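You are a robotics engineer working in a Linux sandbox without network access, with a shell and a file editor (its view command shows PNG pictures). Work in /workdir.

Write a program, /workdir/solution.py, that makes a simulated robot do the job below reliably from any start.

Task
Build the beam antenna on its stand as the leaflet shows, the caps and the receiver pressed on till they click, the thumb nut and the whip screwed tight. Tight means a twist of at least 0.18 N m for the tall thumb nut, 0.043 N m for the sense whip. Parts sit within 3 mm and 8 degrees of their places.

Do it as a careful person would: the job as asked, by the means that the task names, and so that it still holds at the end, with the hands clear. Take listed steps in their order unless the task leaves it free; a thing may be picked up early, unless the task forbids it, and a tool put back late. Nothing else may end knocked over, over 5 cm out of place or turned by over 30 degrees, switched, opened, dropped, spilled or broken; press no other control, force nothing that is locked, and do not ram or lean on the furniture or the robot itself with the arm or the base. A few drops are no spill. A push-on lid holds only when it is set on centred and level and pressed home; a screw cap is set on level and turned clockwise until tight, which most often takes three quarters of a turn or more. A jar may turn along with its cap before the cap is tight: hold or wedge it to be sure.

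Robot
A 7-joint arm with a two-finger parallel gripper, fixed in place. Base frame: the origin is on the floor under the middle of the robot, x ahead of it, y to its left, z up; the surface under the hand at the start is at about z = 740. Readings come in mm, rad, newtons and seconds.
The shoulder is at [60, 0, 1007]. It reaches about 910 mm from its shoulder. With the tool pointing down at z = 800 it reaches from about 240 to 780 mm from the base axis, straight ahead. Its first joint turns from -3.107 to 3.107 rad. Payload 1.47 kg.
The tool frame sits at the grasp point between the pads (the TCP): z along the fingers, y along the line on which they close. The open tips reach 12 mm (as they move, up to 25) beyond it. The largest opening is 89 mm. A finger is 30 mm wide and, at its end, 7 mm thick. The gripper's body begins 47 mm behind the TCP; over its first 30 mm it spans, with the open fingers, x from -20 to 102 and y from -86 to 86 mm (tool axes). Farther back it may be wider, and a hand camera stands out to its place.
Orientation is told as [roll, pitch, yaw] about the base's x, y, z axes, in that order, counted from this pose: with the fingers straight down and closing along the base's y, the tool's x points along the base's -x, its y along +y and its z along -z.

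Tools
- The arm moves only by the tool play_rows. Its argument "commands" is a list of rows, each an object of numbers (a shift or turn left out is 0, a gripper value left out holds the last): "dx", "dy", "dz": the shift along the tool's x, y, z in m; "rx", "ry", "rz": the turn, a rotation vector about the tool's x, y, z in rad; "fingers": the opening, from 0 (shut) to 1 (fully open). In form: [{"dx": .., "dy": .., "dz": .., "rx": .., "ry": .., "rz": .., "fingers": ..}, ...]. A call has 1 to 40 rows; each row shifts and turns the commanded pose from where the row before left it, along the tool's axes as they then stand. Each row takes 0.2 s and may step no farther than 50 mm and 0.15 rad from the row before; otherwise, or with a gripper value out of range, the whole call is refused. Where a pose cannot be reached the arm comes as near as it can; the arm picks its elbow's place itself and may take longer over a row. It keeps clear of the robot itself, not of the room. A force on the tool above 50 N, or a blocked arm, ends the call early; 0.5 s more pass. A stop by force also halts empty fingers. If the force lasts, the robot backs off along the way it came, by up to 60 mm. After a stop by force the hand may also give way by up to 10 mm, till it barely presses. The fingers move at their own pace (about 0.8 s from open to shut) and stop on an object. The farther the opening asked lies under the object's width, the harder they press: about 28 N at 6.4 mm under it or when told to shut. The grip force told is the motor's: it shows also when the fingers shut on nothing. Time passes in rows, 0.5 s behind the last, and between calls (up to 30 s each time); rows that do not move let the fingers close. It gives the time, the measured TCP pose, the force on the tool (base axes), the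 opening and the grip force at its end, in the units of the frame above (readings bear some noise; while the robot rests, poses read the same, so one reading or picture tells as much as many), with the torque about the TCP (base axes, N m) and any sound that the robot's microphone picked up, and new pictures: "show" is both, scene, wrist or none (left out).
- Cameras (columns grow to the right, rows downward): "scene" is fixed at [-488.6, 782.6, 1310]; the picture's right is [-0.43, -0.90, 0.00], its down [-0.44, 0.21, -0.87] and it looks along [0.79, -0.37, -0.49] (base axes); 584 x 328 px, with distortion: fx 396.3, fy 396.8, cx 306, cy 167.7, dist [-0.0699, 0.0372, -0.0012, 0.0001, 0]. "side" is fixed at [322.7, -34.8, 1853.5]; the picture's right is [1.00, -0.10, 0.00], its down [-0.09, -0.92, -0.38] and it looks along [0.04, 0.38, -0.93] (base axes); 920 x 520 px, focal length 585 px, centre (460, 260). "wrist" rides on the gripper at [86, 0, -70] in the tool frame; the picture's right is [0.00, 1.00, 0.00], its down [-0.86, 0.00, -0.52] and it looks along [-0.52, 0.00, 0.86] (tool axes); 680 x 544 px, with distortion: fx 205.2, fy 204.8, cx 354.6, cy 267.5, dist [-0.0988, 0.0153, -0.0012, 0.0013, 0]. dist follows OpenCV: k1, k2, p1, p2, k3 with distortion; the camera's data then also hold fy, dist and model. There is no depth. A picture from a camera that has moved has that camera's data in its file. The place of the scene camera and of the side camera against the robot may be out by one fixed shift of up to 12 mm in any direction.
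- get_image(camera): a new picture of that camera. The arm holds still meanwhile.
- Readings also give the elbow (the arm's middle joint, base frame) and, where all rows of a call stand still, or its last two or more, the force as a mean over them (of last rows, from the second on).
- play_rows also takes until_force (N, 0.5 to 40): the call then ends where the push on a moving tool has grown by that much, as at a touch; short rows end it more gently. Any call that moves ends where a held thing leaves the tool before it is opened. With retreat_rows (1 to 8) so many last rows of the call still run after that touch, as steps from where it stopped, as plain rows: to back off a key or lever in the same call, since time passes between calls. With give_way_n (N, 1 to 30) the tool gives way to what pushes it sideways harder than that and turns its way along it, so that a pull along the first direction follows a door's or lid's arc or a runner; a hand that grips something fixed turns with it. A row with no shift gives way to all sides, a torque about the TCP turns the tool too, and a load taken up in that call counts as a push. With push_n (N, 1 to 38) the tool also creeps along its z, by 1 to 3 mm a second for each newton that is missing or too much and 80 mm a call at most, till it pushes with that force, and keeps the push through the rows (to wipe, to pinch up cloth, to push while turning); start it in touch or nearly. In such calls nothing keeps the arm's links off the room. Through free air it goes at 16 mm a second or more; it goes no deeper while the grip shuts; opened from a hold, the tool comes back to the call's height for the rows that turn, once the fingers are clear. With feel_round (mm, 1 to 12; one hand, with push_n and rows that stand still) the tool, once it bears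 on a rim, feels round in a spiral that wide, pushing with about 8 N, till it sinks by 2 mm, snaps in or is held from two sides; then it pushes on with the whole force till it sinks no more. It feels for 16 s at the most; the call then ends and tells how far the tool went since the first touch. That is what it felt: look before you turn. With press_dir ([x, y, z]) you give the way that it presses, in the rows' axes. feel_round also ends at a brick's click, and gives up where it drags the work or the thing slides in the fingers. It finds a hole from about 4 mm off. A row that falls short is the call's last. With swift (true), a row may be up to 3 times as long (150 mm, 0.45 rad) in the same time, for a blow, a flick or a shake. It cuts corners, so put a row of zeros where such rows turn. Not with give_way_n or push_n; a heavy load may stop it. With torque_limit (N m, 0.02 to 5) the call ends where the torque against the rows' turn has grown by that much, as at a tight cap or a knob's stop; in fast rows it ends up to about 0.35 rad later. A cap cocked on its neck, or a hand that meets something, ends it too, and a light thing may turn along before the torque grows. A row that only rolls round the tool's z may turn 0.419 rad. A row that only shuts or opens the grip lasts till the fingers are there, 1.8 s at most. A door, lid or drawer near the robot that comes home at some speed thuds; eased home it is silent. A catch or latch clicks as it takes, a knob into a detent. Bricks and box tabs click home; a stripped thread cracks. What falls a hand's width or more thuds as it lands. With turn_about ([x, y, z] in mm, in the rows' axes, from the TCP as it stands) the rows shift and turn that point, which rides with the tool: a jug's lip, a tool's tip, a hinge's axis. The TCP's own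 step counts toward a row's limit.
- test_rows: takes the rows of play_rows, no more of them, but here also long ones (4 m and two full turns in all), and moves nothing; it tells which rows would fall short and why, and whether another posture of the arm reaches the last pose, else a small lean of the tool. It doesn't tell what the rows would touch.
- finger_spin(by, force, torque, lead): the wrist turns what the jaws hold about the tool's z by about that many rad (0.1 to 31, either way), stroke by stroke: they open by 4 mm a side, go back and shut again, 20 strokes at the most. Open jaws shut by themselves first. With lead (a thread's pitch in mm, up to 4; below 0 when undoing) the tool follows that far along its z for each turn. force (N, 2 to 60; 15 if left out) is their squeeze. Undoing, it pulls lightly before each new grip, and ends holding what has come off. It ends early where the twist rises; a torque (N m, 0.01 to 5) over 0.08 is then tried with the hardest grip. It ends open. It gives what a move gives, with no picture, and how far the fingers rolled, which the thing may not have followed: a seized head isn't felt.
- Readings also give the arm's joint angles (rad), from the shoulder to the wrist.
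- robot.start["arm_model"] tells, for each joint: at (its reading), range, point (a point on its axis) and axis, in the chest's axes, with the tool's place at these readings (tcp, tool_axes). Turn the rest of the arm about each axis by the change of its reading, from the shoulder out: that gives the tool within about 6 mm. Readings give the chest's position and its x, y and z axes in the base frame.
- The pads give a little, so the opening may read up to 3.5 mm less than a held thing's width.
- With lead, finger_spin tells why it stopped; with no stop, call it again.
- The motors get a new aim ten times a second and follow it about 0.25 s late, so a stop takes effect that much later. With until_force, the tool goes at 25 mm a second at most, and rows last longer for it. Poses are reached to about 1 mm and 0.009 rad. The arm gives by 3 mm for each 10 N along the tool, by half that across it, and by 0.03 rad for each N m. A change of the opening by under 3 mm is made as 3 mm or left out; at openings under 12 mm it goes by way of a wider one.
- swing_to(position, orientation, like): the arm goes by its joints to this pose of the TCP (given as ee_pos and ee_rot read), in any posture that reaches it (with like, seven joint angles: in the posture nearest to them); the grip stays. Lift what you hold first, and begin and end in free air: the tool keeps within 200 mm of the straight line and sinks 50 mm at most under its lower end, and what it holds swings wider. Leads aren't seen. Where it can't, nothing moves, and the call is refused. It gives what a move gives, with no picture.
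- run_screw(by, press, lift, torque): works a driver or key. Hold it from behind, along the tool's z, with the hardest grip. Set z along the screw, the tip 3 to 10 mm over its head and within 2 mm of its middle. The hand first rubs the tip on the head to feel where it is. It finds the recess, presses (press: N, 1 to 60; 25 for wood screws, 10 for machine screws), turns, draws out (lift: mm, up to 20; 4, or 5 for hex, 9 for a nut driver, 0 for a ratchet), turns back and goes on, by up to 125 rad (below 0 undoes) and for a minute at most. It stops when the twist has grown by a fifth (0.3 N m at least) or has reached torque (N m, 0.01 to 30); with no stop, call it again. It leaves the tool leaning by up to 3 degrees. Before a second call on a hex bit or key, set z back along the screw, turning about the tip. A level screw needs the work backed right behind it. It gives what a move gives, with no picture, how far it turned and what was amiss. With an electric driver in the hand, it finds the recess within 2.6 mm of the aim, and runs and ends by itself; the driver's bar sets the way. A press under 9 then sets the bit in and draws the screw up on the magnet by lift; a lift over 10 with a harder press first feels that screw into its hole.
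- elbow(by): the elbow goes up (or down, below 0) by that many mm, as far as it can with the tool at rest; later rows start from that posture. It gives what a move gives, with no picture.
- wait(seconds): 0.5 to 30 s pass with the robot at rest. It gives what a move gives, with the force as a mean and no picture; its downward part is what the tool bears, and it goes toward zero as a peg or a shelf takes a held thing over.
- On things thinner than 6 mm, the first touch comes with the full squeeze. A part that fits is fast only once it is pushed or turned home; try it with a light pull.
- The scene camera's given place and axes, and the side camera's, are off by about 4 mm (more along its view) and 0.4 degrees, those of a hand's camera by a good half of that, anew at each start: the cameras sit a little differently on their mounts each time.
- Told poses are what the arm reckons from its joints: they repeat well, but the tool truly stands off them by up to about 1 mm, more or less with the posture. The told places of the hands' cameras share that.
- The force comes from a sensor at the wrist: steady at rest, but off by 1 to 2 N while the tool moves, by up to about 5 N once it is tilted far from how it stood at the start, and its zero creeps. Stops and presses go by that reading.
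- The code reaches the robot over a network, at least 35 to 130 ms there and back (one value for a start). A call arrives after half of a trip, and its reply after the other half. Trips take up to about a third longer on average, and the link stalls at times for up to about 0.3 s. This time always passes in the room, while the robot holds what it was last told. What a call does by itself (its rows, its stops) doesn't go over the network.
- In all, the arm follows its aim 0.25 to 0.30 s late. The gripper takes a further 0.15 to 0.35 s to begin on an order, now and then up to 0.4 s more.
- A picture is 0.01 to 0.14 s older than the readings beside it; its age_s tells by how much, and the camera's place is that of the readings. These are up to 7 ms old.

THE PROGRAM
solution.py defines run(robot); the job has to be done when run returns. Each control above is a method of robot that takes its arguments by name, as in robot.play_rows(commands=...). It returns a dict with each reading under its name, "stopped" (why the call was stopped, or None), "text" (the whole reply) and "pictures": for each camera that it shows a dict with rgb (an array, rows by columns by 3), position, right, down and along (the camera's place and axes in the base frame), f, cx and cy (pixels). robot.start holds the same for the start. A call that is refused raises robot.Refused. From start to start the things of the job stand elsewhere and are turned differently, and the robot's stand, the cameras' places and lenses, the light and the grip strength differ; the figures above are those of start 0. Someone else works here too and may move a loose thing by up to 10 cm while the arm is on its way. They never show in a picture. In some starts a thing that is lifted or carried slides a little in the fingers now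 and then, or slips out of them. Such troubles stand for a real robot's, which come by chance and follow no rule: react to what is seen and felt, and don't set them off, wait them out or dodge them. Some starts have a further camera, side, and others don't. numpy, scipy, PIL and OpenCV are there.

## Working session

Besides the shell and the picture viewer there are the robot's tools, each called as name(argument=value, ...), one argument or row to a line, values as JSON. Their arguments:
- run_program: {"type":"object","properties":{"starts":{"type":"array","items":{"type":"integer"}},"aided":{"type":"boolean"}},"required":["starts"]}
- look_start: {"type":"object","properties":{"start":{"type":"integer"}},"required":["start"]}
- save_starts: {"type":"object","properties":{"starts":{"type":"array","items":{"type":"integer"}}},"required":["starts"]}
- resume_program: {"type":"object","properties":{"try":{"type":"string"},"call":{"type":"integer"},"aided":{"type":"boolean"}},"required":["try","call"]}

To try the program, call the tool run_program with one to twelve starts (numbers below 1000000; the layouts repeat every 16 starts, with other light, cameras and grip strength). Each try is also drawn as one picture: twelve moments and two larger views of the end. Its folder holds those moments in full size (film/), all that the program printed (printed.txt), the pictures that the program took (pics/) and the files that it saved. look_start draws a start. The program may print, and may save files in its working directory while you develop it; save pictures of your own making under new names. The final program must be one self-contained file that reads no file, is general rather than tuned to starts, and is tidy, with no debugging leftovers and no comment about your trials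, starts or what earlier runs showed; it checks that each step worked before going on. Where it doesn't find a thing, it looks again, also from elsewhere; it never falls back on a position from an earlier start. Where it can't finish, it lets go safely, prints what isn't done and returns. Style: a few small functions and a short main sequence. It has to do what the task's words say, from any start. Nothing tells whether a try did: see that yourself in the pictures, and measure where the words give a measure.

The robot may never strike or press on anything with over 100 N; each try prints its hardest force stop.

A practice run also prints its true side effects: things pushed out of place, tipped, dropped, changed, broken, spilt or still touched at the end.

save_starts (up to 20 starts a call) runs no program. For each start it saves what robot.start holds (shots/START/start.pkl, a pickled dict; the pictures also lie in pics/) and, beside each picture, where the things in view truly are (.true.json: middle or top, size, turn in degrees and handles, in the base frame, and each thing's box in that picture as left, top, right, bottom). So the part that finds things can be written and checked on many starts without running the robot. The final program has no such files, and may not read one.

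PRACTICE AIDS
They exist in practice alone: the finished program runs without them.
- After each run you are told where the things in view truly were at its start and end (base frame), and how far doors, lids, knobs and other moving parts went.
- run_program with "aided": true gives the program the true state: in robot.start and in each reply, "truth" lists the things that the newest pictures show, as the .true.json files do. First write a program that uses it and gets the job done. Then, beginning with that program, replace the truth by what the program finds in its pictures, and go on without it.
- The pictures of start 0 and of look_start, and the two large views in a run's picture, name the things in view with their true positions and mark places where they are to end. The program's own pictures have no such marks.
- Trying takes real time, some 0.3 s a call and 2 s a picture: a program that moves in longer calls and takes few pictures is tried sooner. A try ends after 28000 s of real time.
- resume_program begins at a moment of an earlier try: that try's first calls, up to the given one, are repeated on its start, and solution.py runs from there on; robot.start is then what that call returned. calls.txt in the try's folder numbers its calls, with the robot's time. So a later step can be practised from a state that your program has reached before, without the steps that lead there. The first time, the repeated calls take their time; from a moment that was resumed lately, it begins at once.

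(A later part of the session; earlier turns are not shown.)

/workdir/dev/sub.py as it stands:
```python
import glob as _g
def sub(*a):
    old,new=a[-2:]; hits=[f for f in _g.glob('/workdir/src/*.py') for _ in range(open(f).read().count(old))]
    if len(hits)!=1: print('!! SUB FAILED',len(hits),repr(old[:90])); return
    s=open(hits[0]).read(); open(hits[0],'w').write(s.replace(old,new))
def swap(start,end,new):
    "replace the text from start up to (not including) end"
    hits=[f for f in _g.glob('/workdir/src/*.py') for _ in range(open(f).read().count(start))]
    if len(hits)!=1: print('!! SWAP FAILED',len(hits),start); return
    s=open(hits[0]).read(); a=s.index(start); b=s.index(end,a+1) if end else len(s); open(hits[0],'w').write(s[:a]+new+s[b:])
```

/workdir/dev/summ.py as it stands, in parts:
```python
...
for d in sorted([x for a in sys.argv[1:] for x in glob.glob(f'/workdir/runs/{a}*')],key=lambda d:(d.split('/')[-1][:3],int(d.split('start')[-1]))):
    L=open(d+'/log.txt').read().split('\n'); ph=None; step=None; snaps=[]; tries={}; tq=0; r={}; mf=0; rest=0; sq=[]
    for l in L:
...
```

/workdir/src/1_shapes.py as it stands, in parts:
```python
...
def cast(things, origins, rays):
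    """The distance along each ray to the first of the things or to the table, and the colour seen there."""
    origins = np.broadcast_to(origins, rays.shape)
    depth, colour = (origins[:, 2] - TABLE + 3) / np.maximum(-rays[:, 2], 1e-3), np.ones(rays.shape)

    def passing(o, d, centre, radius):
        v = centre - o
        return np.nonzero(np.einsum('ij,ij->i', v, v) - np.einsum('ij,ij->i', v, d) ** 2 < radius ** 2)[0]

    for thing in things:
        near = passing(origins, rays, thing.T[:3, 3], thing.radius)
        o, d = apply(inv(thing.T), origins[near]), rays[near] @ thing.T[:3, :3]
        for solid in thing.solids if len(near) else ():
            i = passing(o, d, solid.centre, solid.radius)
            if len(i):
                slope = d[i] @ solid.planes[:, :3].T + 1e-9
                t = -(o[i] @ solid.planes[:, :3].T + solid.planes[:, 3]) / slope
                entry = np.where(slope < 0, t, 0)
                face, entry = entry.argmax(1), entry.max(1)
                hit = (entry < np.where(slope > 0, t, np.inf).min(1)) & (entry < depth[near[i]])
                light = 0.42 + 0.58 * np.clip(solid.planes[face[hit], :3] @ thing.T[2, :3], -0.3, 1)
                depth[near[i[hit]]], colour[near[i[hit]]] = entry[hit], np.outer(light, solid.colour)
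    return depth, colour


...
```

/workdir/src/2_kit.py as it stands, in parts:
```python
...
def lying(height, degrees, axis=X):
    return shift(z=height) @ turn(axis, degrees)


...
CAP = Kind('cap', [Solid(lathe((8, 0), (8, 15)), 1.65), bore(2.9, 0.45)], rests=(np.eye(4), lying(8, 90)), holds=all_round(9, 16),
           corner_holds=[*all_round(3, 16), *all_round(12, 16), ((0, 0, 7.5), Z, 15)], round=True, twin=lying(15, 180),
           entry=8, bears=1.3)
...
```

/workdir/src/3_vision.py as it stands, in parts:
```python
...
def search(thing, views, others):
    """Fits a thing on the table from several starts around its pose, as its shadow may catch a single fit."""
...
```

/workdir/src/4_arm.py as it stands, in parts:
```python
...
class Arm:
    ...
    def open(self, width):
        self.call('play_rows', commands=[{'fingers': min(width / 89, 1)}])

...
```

View /tmp/v.png

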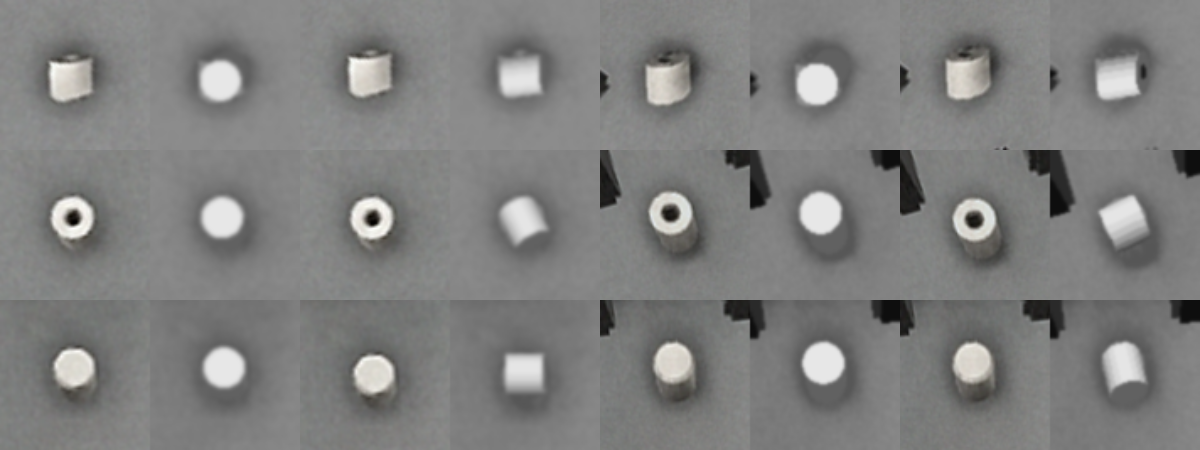

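```bash
cd /workdir; python3 - <<'P'
exec(open('/workdir/dev/sub.py').read())
sub("round=True, twin=lying(15, 180),","round=True, twin=lying(15, 180), turns=4,")
P
sed -i 's/^row(\[\*range(36,42).*$//' /tmp/s.py; python3 /tmp/s.py; echo; sed -i 's/light = 0.42 + 0.58/light = 0.55 + 0.45/' src/1_shapes.py; python3 /tmp/s.py;  sed -i 's/light = 0.55 + 0.45/light = 0.42 + 0.58/' src/1_shapes.py
```

```text
10 sc0.60 m0.66 g38.6/20.2 [325.2 359.7 740.0] ax-33 t0 | sc0.71 m0.77 g45.5/46.3 [323.2 352.3 748.0] ax89 t90
11 sc0.39 m0.45 g-5.0/-20.3 [325.8 359.6 740.0] ax99 t0 | sc0.52 m0.65 g13.6/11.9 [322.8 352.3 748.0] ax85 t90
12 sc0.67 m0.69 g43.9/23.5 [321.0 358.9 740.0] ax132 t0 | sc0.78 m0.76 g49.0/48.1 [328.5 357.1 748.0] ax171 t90
13 sc0.55 m0.51 g20.5/-5.2 [321.3 358.7 740.0] ax-148 t0 | sc0.66 m0.71 g35.2/32.6 [323.4 351.4 748.0] ax88 t90
14 sc0.66 m0.68 g34.3/17.8 [325.2 358.9 740.0] ax32 t0 | sc0.74 m0.77 g42.8/41.7 [323.9 366.6 748.0] ax-92 t90
15 sc0.41 m0.51 g8.0/-8.7 [326.0 358.8 740.0] ax89 t0 | sc0.56 m0.74 g27.4/27.8 [323.9 366.5 748.0] ax-92 t90
(10, 13) sc0.53 m0.54 g21.2/-1.2 [322.9 358.5 739.5] ax-35 t0 | sc0.67 m0.73 g39.6/38.3 [323.5 351.9 748.2] ax89 t90
(42, 43, 44, 45, 46) sc0.72 m0.78 g42.1/27.4 [324.2 359.3 739.9] ax93 t0 | sc0.83 m0.73 g54.4/52.3 [322.9 351.8 747.9] ax85 t90
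20 sc0.68 m0.87 g16.9/67.3 [114.5 406.5 740.0] ax152 t0 | sc0.65 m0.65 g7.5/6.3 [111.5 399.9 748.0] ax63 t90
21 sc0.56 m0.87 g-23.0/33.0 [114.4 406.4 740.0] ax52 t0 | sc0.60 m0.63 g-30.0/-32.2 [111.8 399.8 748.0] ax66 t90
22 sc0.68 m0.88 g35.5/68.9 [114.7 406.2 740.0] ax-163 t0 | sc0.70 m0.65 g26.2/25.1 [121.9 406.0 748.0] ax-178 t90
23 sc0.58 m0.88 g-6.8/41.2 [115.1 406.5 740.0] ax-171 t0 | sc0.60 m0.61 g-13.9/-19.3 [122.0 405.9 748.0] ax177 t90
24 sc0.69 m0.88 g19.9/68.0 [114.9 406.6 740.0] ax-114 t0 | sc0.66 m0.65 g9.1/7.6 [107.7 408.4 748.0] ax-7 t90
25 sc0.61 m0.88 g1.3/49.5 [114.5 406.7 740.0] ax-10 t0 | sc0.64 m0.59 g-6.2/-9.9 [107.9 409.4 748.0] ax-20 t90
(42, 43, 44, 45, 46) sc0.50 m0.87 g33.8/62.9 [114.6 406.4 740.0] ax45 t0 | sc0.60 m0.59 g24.5/22.7 [107.7 409.4 748.0] ax-31 t90
26 sc0.79 m0.84 g52.2/32.1 [60.3 541.0 740.0] ax-47 t0 | sc0.91 m0.66 g46.6/45.8 [59.7 533.8 748.0] ax86 t90
27 sc0.61 m0.66 g31.3/4.0 [60.1 542.3 740.0] ax85 t0 | sc0.75 m0.66 g31.8/30.5 [60.0 535.2 748.0] ax92 t90
28 sc0.70 m0.85 g58.5/35.2 [60.4 540.9 740.0] ax-75 t0 | sc0.78 m0.71 g54.1/52.3 [67.6 542.1 748.0] ax-171 t90
29 sc0.48 m0.63 g14.3/-4.7 [59.6 541.2 740.0] ax107 t0 | sc0.62 m0.65 g19.4/14.8 [66.9 541.7 748.0] ax-175 t90
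30 sc0.84 m0.85 g78.3/49.7 [60.9 541.5 740.0] ax-17 t0 | sc0.88 m0.72 g70.1/69.8 [54.1 544.4 748.0] ax-25 t90
31 sc0.66 m0.72 g42.1/15.4 [60.9 541.8 740.0] ax61 t0 | sc0.81 m0.63 g38.2/37.0 [54.2 543.5 748.0] ax-12 t90
(26, 29) sc0.44 m0.75 g33.1/13.5 [60.0 541.1 739.9] ax174 t0 | sc0.59 m0.64 g29.6/27.0 [67.5 541.4 747.8] ax-175 t90
(42, 43, 44, 45, 46) sc0.85 m0.88 g68.7/51.1 [60.3 541.4 739.9] ax-150 t0 | sc0.90 m0.73 g60.9/59.5 [53.4 543.8 747.9] ax-15 t90

10 sc0.60 m0.54 g36.6/17.2 [324.0 359.0 740.0] ax74 t0 | sc0.68 m0.74 g41.0/39.2 [316.6 357.3 748.0] ax5 t90
11 sc0.39 m0.37 g-7.5/-24.4 [324.0 358.9 740.0] ax135 t0 | sc0.49 m0.72 g8.8/8.5 [322.9 351.6 748.0] ax86 t90
12 sc0.67 m0.60 g44.3/23.5 [322.1 358.2 740.0] ax-119 t0 | sc0.76 m0.80 g51.8/51.9 [322.1 351.0 748.0] ax82 t90
13 sc0.55 m0.37 g15.3/-8.3 [323.2 358.5 740.0] ax-142 t0 | sc0.63 m0.79 g35.6/34.7 [323.0 351.0 748.0] ax84 t90
14 sc0.66 m0.62 g34.0/16.2 [324.3 359.7 740.0] ax15 t0 | sc0.72 m0.69 g36.5/35.7 [317.1 361.5 748.0] ax-7 t90
15 sc0.41 m0.33 g2.3/-17.9 [325.0 359.9 740.0] ax-139 t0 | sc0.52 m0.59 g17.5/20.2 [324.3 367.2 748.0] ax-95 t90
(10, 13) sc0.53 m0.49 g21.6/-0.4 [323.7 358.2 739.8] ax61 t0 | sc0.64 m0.73 g38.9/37.6 [323.1 351.3 748.1] ax86 t90
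(42, 43, 44, 45, 46) sc0.72 m0.56 g41.4/26.8 [323.9 359.3 739.9] ax39 t0 | sc0.81 m0.63 g55.7/50.2 [323.0 351.7 747.8] ax86 t90
20 sc0.68 m0.66 g14.6/64.7 [114.5 406.5 740.0] ax49 t0 | sc0.65 m0.65 g7.4/7.6 [106.3 407.7 748.0] ax-26 t90
21 sc0.56 m0.72 g-29.7/25.6 [114.3 406.2 740.0] ax37 t0 | sc0.59 m0.64 g-28.8/-28.4 [106.4 407.3 748.0] ax-23 t90
22 sc0.68 m0.66 g34.1/67.1 [114.8 406.2 740.0] ax151 t0 | sc0.69 m0.63 g22.3/22.5 [116.3 413.8 748.0] ax-85 t90
23 sc0.58 m0.87 g-5.7/41.7 [115.3 406.4 740.0] ax174 t0 | sc0.60 m0.62 g-13.6/-17.3 [122.7 405.0 748.0] ax169 t90
24 sc0.69 m0.75 g18.7/65.2 [114.8 406.7 740.0] ax-16 t0 | sc0.66 m0.59 g8.9/10.1 [111.0 399.9 748.0] ax80 t90
25 sc0.61 m0.67 g-0.4/47.7 [114.4 406.8 740.0] ax-34 t0 | sc0.63 m0.70 g-3.8/-3.3 [109.5 400.6 748.0] ax65 t90
(42, 43, 44, 45, 46) sc0.50 m0.42 g31.4/60.7 [114.6 406.4 739.9] ax111 t0 | sc0.57 m0.50 g24.0/23.6 [118.1 412.9 748.8] ax-120 t90
26 sc0.79 m0.58 g47.0/26.4 [60.3 541.0 740.0] ax-168 t0 | sc0.90 m0.62 g38.1/39.5 [67.8 538.3 748.0] ax178 t90
27 sc0.61 m0.45 g21.6/-3.7 [60.2 542.1 740.0] ax-175 t0 | sc0.73 m0.57 g22.2/22.0 [52.1 541.1 748.0] ax-11 t90
28 sc0.70 m0.81 g58.1/34.9 [60.4 541.0 740.0] ax-129 t0 | sc0.77 m0.65 g49.8/49.8 [60.0 549.0 748.0] ax-74 t90
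29 sc0.48 m0.63 g11.3/-6.7 [60.0 541.3 740.0] ax-106 t0 | sc0.59 m0.58 g13.0/13.3 [62.6 533.9 748.0] ax94 t90
30 sc0.84 m0.65 g75.8/45.4 [60.9 541.6 740.0] ax-106 t0 | sc0.88 m0.61 g61.2/60.7 [62.3 549.2 748.0] ax-119 t90
31 sc0.66 m0.47 g33.3/7.0 [60.8 541.8 740.0] ax17 t0 | sc0.79 m0.58 g32.4/32.4 [60.5 549.9 748.0] ax-107 t90
(26, 29) sc0.44 m0.62 g29.3/10.0 [60.1 541.1 739.9] ax-111 t0 | sc0.55 m0.57 g22.2/20.4 [67.7 540.9 747.9] ax177 t90
(42, 43, 44, 45, 46) sc0.85 m0.65 g65.0/47.6 [60.4 541.4 739.6] ax-36 t0 | sc0.88 m0.65 g62.1/62.2 [63.2 548.4 748.1] ax-115 t90
```

```bash
cd /workdir; python3 dev/summ.py 033 034 | cut -c1-330; grep -H "SETBACK" runs/03[34]*/log.txt | sed 's/runs\///; s/\/log.txt//' | cut -c1-150 | awk '{k=$1 $5 $6 $7 $8 $9; if(c[k]++<2) print}'
```

```text
033_start1 restaged 6 snapN 8,8,9,10,6,8 ['snap55.5'] tq 4 retries {} carr:0.34(cap@376) inseA:0.49(stand@400) inspA:0.52(stand@156) insp:0.25(cap@413)
033_start2 restaged 4 snapN 7,8,8,8,9,7 ['snap55.5'] tq 4 retries {'purple@245': 5} carr:0.00(orange@174) inseA:0.13(stand@174) inspA:0.46(stand@446) insp:0.32(cap@427)
033_start3 restaged 10 snapN 9,8,8,8,8,8 ['thud@93', 'thud@308', 'snap55.6'] tq 4 retries {'red@217': 7, 'green@280': 2} carr:0.24(cap@80) inseA:0.50(stand@572) inspA:0.56(stand@200) insp:0.27(cap@516)
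034_start0 restaged 9 snapN 8,9,9,8,9,9 ['snap55.7'] tq 4 retries {'yellow@259': 10, 'green@293': 10} carr:0.14(cap@124) inseA:0.51(stand@556) inspA:0.49(stand@515) insp:0.31(cap@515)
034_start4 restaged 7 snapN 8,8,9,10,8,9 ['snap55.4'] tq 4 retries {'yellow@234': 2, 'green@252': 3, 'purple@273': 4} carr:0.15(cap@443) inseA:0.47(stand@501) inspA:0.51(stand@458) insp:0.29(cap@375)
034_start5 restaged 9 snapN 9,9,9,10,9,9 ['snap55.6'] tq 4 retries {'yellow@244': 3, 'green@265': 3, 'purple@286': 4} carr:0.17(cap@110) inseA:0.39(stand@158) inspA:0.49(stand@191) insp:0.43(cap@512)
034_start6 restaged 7 snapN 10,9,10,10,9,9 ['nosnap65.2'] tq 2 retries {'blue@161': 5, 'yellow@220': 4, 'green@242': 2, 'receiver@441': 5} carr:-0.10(cap@94) inseA:0.53(stand@145) inspA:0.48(stand@471) insp:0.43(receiver@471)
034_start7 restaged 8 snapN  ['thud@172'] tq 0 retries {} carr:0.27(cap@78) inseA:0.72(stand@157) inspA:0.69(stand@162) insp:0.59(boom@162)
034_start8 restaged 9 snapN  ['thud@359'] tq 2 retries {'boom@165': 40} carr:0.03(cap@113) inseA:0.20(stand@384) inspA:0.40(stand@321) insp:0.61(boom@293)
034_start9 restaged 8 snapN 6,9,8,10,8,8 ['snap55.6'] tq 4 retries {'boom@150': 4, 'blue@201': 2, 'orange@236': 2, 'yellow@254': 2, 'green@272': 9} carr:0.26(cap@336) inseA:0.51(stand@477) inspA:0.58(stand@201) insp:0.36(cap@352)
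034_start10 restaged 13 snapN 10,10,10,9,11,10 ['refused@814', 'refused@815', 'refused@843', 'refused@844', 'refused@871', 'refused@872', 'refused@899', 'refused@900', 'refused@928', 'refused@929'] tq 2 retries {'boom@176': 40, 'blue@347': 4, 'orange@388': 3, 'yellow@411': 2, 'green@429': 3, 'purple@450': 4, 'receiver@665': 28} 
034_start12 restaged 6 snapN 8,9,9,10,9,9 ['snap56.1'] tq 4 retries {'receiver@470': 4} carr:0.23(cap@281) inseA:0.52(stand@127) inspA:0.56(stand@143) insp:0.33(cap@389)
034_start13 restaged 13 snapN  ['refused@124', 'refused@125', 'refused@151', 'refused@152', 'refused@178', 'refused@179', 'refused@205', 'refused@206', 'refused@232', 'refused@233', 'refused@259', 'refused@260', 'refused@287', 'refused@288'] tq 0 retries {} carr:-0.04(cap@95)
034_start14 restaged 9 snapN 9,8,8,9,9,10 ['snap56.0'] tq 4 retries {'blue@247': 6, 'yellow@309': 2, 'green@328': 3, 'purple@349': 3} carr:0.25(receiver@183) inseA:0.39(stand@214) inspA:0.54(stand@533) insp:0.25(cap@533)
034_start15 restaged 8 snapN 8,7,8,9,7,8 ['snap55.7'] tq 4 retries {'boom@155': 40, 'boom@265': 2, 'green@382': 2, 'purple@402': 4} carr:0.21(cap@575) inseA:0.47(stand@604) inspA:0.51(stand@592) insp:0.30(cap@592)
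033_start2: 174  522.7      SETBACK the antenna is not where it was
033_start3:  41  105.9            SETBACK the orange element is not where it was
033_start3:  93  237.6          SETBACK stopped in row 5: the held thing left the tool; the commanded pose is now the measured one
033_start3: 308  779.2        SETBACK the held thing left the tool; the commanded pose is now the measured one
034_start10: 268  520.7      SETBACK the boom does not go on
034_start10: 574 1203.5      SETBACK the fingers missed the cap
034_start10: 748 1449.4      SETBACK the receiver does not go on
034_start10: 791 1594.0          SETBACK the fingers missed the receiver
034_start10: 815 1653.8        SETBACK it found no way there; nothing moved
034_start10: 844 1719.5        SETBACK it found no way there; nothing moved
034_start12: 257  633.9      SETBACK there is no way to take the cap
034_start12: 456  939.7        SETBACK stopped in row 5: the held thing left the tool; the commanded pose is now the measured one
034_start13: 125  265.6          SETBACK it found no way there; nothing moved
034_start13: 152  339.9          SETBACK it found no way there; nothing moved
034_start14:  29   86.1          SETBACK a place is out of reach
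034_start14:  70  187.1          SETBACK the thumb nut does not stay put
034_start15: 248  444.1      SETBACK the boom does not go on
034_start5: 361  790.4      SETBACK the fingers missed the cap
034_start6: 479  952.9      SETBACK the receiver did not click
034_start6: 507 1007.4    SETBACK the receiver is not to be seen
034_start6: 523 1052.7      SETBACK there is no way to take the receiver
034_start6: 540 1100.3      SETBACK there is no way to take the receiver
034_start6: 558 1158.0            SETBACK the receiver is not where it was
034_start6: 602 1262.4    SETBACK the receiver is not to be seen
034_start7: 172  356.6        SETBACK the held thing left the tool; the commanded pose is now the measured one
034_start7: 186  378.1    SETBACK there is no way to take the thumb nut
034_start7: 199  428.0    SETBACK there is no way to take the thumb nut
034_start8: 258  481.1      SETBACK the boom does not go on
034_start8: 333  818.2      SETBACK the antenna is not where it was
034_start8: 359  888.9        SETBACK stopped in row 5: the held thing left the tool; the commanded pose is now the measured one
034_start8: 384  955.2      SETBACK the antenna is not where it was
034_start9:  74  166.9          SETBACK there is no way to take the cap
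```

```bash
cd /workdir; python3 - <<'P'
import glob,re,collections,numpy as np
R=collections.defaultdict(list)
for f in sorted(glob.glob('runs/03[34]*/log.txt')):
    L=open(f).read().split('\n')
    for i,l in enumerate(L):
        if 'LOCATE' in l:
            for m in L[i+1:i+5]:
                g=re.search(r'search ([a-z ]+) (-?\d\.\d\d) .*moved \[(.*?)\]',m)
                if g:
                    d=np.linalg.norm([float(x) for x in g[3].split()]); R[g[1].split()[-1]].append((float(g[2]),round(d,1),f[5:].split('/')[0][2:].replace('_start','/')+'@'+l.split()[0])); break
for k,v in R.items():
    v.sort(); print(k,len(v),'median',np.median([x[0] for x in v]),'low',v[:7],'far',sorted([x for x in v if x[1]>4],key=lambda x:-x[1])[:8])
P
```

```text
nut 40 median 0.705 low [(0.24, np.float64(0.4), '4/14@59'), (0.24, np.float64(0.8), '4/14@49'), (0.25, np.float64(0.6), '4/14@69'), (0.25, np.float64(0.9), '4/14@86'), (0.28, np.float64(7.3), '4/14@54'), (0.28, np.float64(8.1), '4/14@64'), (0.29, np.float64(6.4), '4/14@91')] far [(0.46, np.float64(21.0), '4/4@23'), (0.28, np.float64(8.1), '4/14@64'), (0.28, np.float64(7.3), '4/14@54'), (0.35, np.float64(7.2), '3/1@22'), (0.29, np.float64(6.4), '4/14@91')]
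element 112 median 0.71 low [(0.03, np.float64(23.2), '3/3@40'), (0.13, np.float64(3.8), '4/15@42'), (0.18, np.float64(29.4), '4/12@182'), (0.53, np.float64(0.3), '4/6@40'), (0.56, np.float64(0.2), '4/15@65'), (0.57, np.float64(0.5), '4/12@55'), (0.58, np.float64(0.8), '3/1@230')] far [(0.18, np.float64(29.4), '4/12@182'), (0.03, np.float64(23.2), '3/3@40')]
cap 115 median 0.66 low [(0.48, np.float64(0.8), '3/3@357'), (0.52, np.float64(0.6), '4/10@87'), (0.52, np.float64(1.1), '4/4@327'), (0.53, np.float64(0.8), '3/1@342'), (0.53, np.float64(1.4), '4/4@352'), (0.54, np.float64(0.5), '4/7@70'), (0.54, np.float64(0.8), '4/10@118')] far []
whip 34 median 0.65 low [(0.43, np.float64(2.8), '4/10@164'), (0.48, np.float64(0.6), '4/10@149'), (0.48, np.float64(0.7), '4/6@102'), (0.49, np.float64(0.6), '4/4@106'), (0.54, np.float64(0.5), '4/5@134'), (0.59, np.float64(1.7), '3/1@100'), (0.6, np.float64(1.7), '3/2@70')] far []
boom 17 median 0.61 low [(0.55, np.float64(0.6), '4/6@120'), (0.56, np.float64(0.6), '4/7@149'), (0.57, np.float64(0.2), '3/1@115'), (0.59, np.float64(0.1), '3/2@87'), (0.59, np.float64(0.3), '4/15@160'), (0.6, np.float64(0.4), '4/12@102'), (0.6, np.float64(0.8), '3/3@159')] far [(0.61, np.float64(11.1), '4/8@280')]
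receiver 36 median 0.48 low [(0.02, np.float64(15.5), '4/6@557'), (0.33, np.float64(2.7), '4/0@520'), (0.36, np.float64(1.0), '4/10@837'), (0.37, np.float64(1.5), '4/10@893'), (0.38, np.float64(0.3), '4/6@575'), (0.38, np.float64(0.6), '4/6@522'), (0.38, np.float64(0.8), '4/10@922')] far [(0.02, np.float64(15.5), '4/6@557')]
```

```bash
cd /workdir; for x in 033_start3:93 033_start3:308 034_start12:456 034_start7:172 034_start8:359; do r=${x%:*}; c=${x#*:}; echo "== $x"; awk -v c=$c '$1<=c && /GRASP/{g=$0} $1>=c-3 && $1<=c && / \. /{print} $1==c+1{print g; exit}' runs/$r/log.txt | cut -c1-170; done; python3 - <<'P'
import glob,re,numpy as np
for f in sorted(glob.glob('runs/03[34]*/log.txt')):
    L=open(f).read().split('\n'); out=[]; cur=None
    for l in L:
        if 'MOUNT_NEXT' in l: name=l.split()[3]
        if ' INSERT' in l: cur=[]
        elif cur is not None and ' F4 ' in l:
            g=re.search(r'\[(\S+) (\S+) (\S+)\]',l); cur.append([float(x) for x in g.groups()])
        elif cur is not None and 'fit insert' in l: yaw=float(re.search(r'\] y(\S+)',l)[1]); tr=l
        elif cur is not None and 'fit carry' in l: ca=l
        elif cur is not None and re.search('RELEASE|PRESS|SCREW|SETBACK',l):
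            if len(cur)>1 and name not in('boom','receiver'):
                d=np.array(cur[-1])-cur[0]; a=np.radians(yaw); e=re.search(r'TRUTH err (\[.*?\])',ca)
                out.append(f"{name}x{len(cur)} ({d[0]*np.cos(a)+d[1]*np.sin(a):.1f},{-d[0]*np.sin(a)+d[1]*np.cos(a):.1f},{d[2]:.0f})")
            cur=None
    print(f[5:].split('/')[0],*out)
P
```

```text
== 033_start3:93
  90  232.0          . play_ n1 [146.5 736.4 816.5] y65.1 t15.3 F [ 0.2 -1.   0.7] o 29.6 0.2
  91  234.4          . play_ n9 F4 [146.6 735.7 771.2] y65.1 t15.3 F [ 0.3 -1.   0.6] o 29.6 0.0
  92  235.8          . play_ n1 o0 [146.7 735.8 772.3] y65.1 t15.3 F [ 0.4 -1.   1. ] o 15.1 27.7
  93  237.6          . play_ n5 [147.1 736.1 909.0] y65.0 t15.3 F [ 0.6 -1.1  0.6] o 0.0 23.2 heard: thud stopped in row 5: the held thing left the tool; the commanded po
  83  209.7        GRASP cap[146.6 736.0 739.9] y179.7 t0.0
== 033_start3:308
 305  774.7      . play_ n9 F4 [672.8 -16.7 767.5] y-8.4 t0.0 F [ 0.4 -0.7  0.5] o 35.7 0.1
 306  775.9      . play_ n1 o0 [672.9 -16.6 767.7] y-8.4 t0.0 F [ 0.2 -0.7  0.7] o 22.1 28.0
 307  777.7        . play_ n5 [672.6 -16.8 903.3] y-8.4 t0.0 F [ 0.3 -0.7  0.3] o 22.1 27.5
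 308  779.2        . swing [592.6 216.1 903.1] y39.0 t0.3 F [-1.3  2.4  1.2] o 0.0 19.8 [ 0.39  0.41 -0.01  1.69 -0.    1.04 -0.29] heard: thud stopped: the held thing le
 298  764.7    GRASP purple element[672.9 -16.9 739.8] y81.6 t0.0
== 034_start12:456
 453  934.0      . play_ n1 [441.5 378.5 815.8] y174.9 t44.9 F [ 0.1 -0.1  0.6] o 57.5 0.1
 454  936.3      . play_ n9 F4 [441.2 378.0 770.9] y174.9 t45.0 F [-0.2 -0.1  0.8] o 57.5 0.1
 455  938.0      . play_ n1 o0 [441.3 378.0 771.1] y174.9 t44.9 F [-0.1  0.   0.7] o 43.9 27.8
 456  939.7        . play_ n5 [441.1 378.4 906.2] y175.0 t45.1 F [-0.3  0.   0.6] o 27.2 1.9 stopped in row 5: the held thing left the tool; the commanded pose is 
 447  919.8    GRASP receiver[418.6 380.6 755.8] y85.1 t90.0
== 034_start7:172
 169  352.1      . play_ n9 F4 [573.6 168.8 787.3] y120.1 t0.2 F [-0.3  0.3  0.1] o 39.1 0.0
 170  353.4      . play_ n1 o0 [573.6 168.8 787.4] y120.1 t0.2 F [-0.3  0.1  0.5] o 25.2 28.1
 171  355.1        . play_ n5 [573.0 168.7 922.4] y120.1 t0.3 F [-0.2 -0.3 -0.5] o 25.2 27.7
 172  356.6        . swing [548.4 226.7 923.0] y105.3 t0.3 F [-0.6  1.9  0.2] o 0.0 19.8 [ 0.37  0.27  0.07  1.83 -0.01  1.04 -1.4 ] heard: thud stopped: the held thing l
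 162  340.4    GRASP thumb nut[574.0 168.0 740.0] y30.0 t0.0
== 034_start8:359
 356  883.0      . play_ n1 [639.0 -278.0 813.7] y2.8 t0.0 F [ 0.6  1.1 -0.6] o 36.3 0.0
 357  885.5      . play_ n9 F4 [639.6 -277.6 768.3] y2.8 t0.0 F [ 0.7  1.2 -0.5] o 36.3 0.0
 358  887.0      . play_ n1 o0 [639.5 -277.5 768.4] y2.8 t0.0 F [ 0.8  1.2 -0.2] o 22.1 27.7
 359  888.9        . play_ n5 [639.3 -278.0 903.5] y2.8 t0.0 F [ 0.9  0.9 -0.3] o 0.0 20.6 heard: thud stopped in row 5: the held thing left the tool; the commanded pose 
 350  853.2    GRASP blue element[639.6 -277.4 740.5] y93.0 t0.0
033_start1
033_start2 purplex5 (-0.8,-1.1,-12)
033_start3 redx7 (-0.3,-0.6,-12) greenx2 (-0.2,0.1,-11)
034_start0 yellowx10 (-0.3,-0.7,-12) greenx10 (0.0,-0.3,-12)
034_start10 bluex4 (-0.3,-0.1,-10) orangex3 (-0.1,-0.4,-12) yellowx2 (0.3,0.2,-11) greenx3 (-0.6,-1.1,-13) purplex4 (0.2,-0.4,-12)
034_start12
034_start13
034_start14 bluex6 (0.6,-0.1,-11) yellowx2 (-0.1,-0.2,-11) greenx3 (0.3,-0.1,-12) purplex3 (-0.4,0.1,-12)
034_start15 greenx2 (0.2,0.0,-11) purplex4 (-1.0,-0.2,-12)
034_start4 yellowx2 (0.2,-0.2,-11) greenx3 (-0.0,-0.1,-12) purplex4 (-0.8,-0.7,-12)
034_start5 yellowx3 (-0.6,-0.2,-12) greenx3 (-0.1,-0.2,-12) purplex4 (-0.4,-0.4,-12)
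034_start6 bluex5 (0.6,-0.2,-12) yellowx4 (-1.1,-0.3,-12) greenx2 (0.1,0.2,-10)
034_start7
034_start8
034_start9 bluex2 (0.0,0.0,-11) orangex2 (0.1,-0.1,-11) yellowx2 (-0.1,-0.2,-11) greenx9 (-0.5,-0.1,-12)
```

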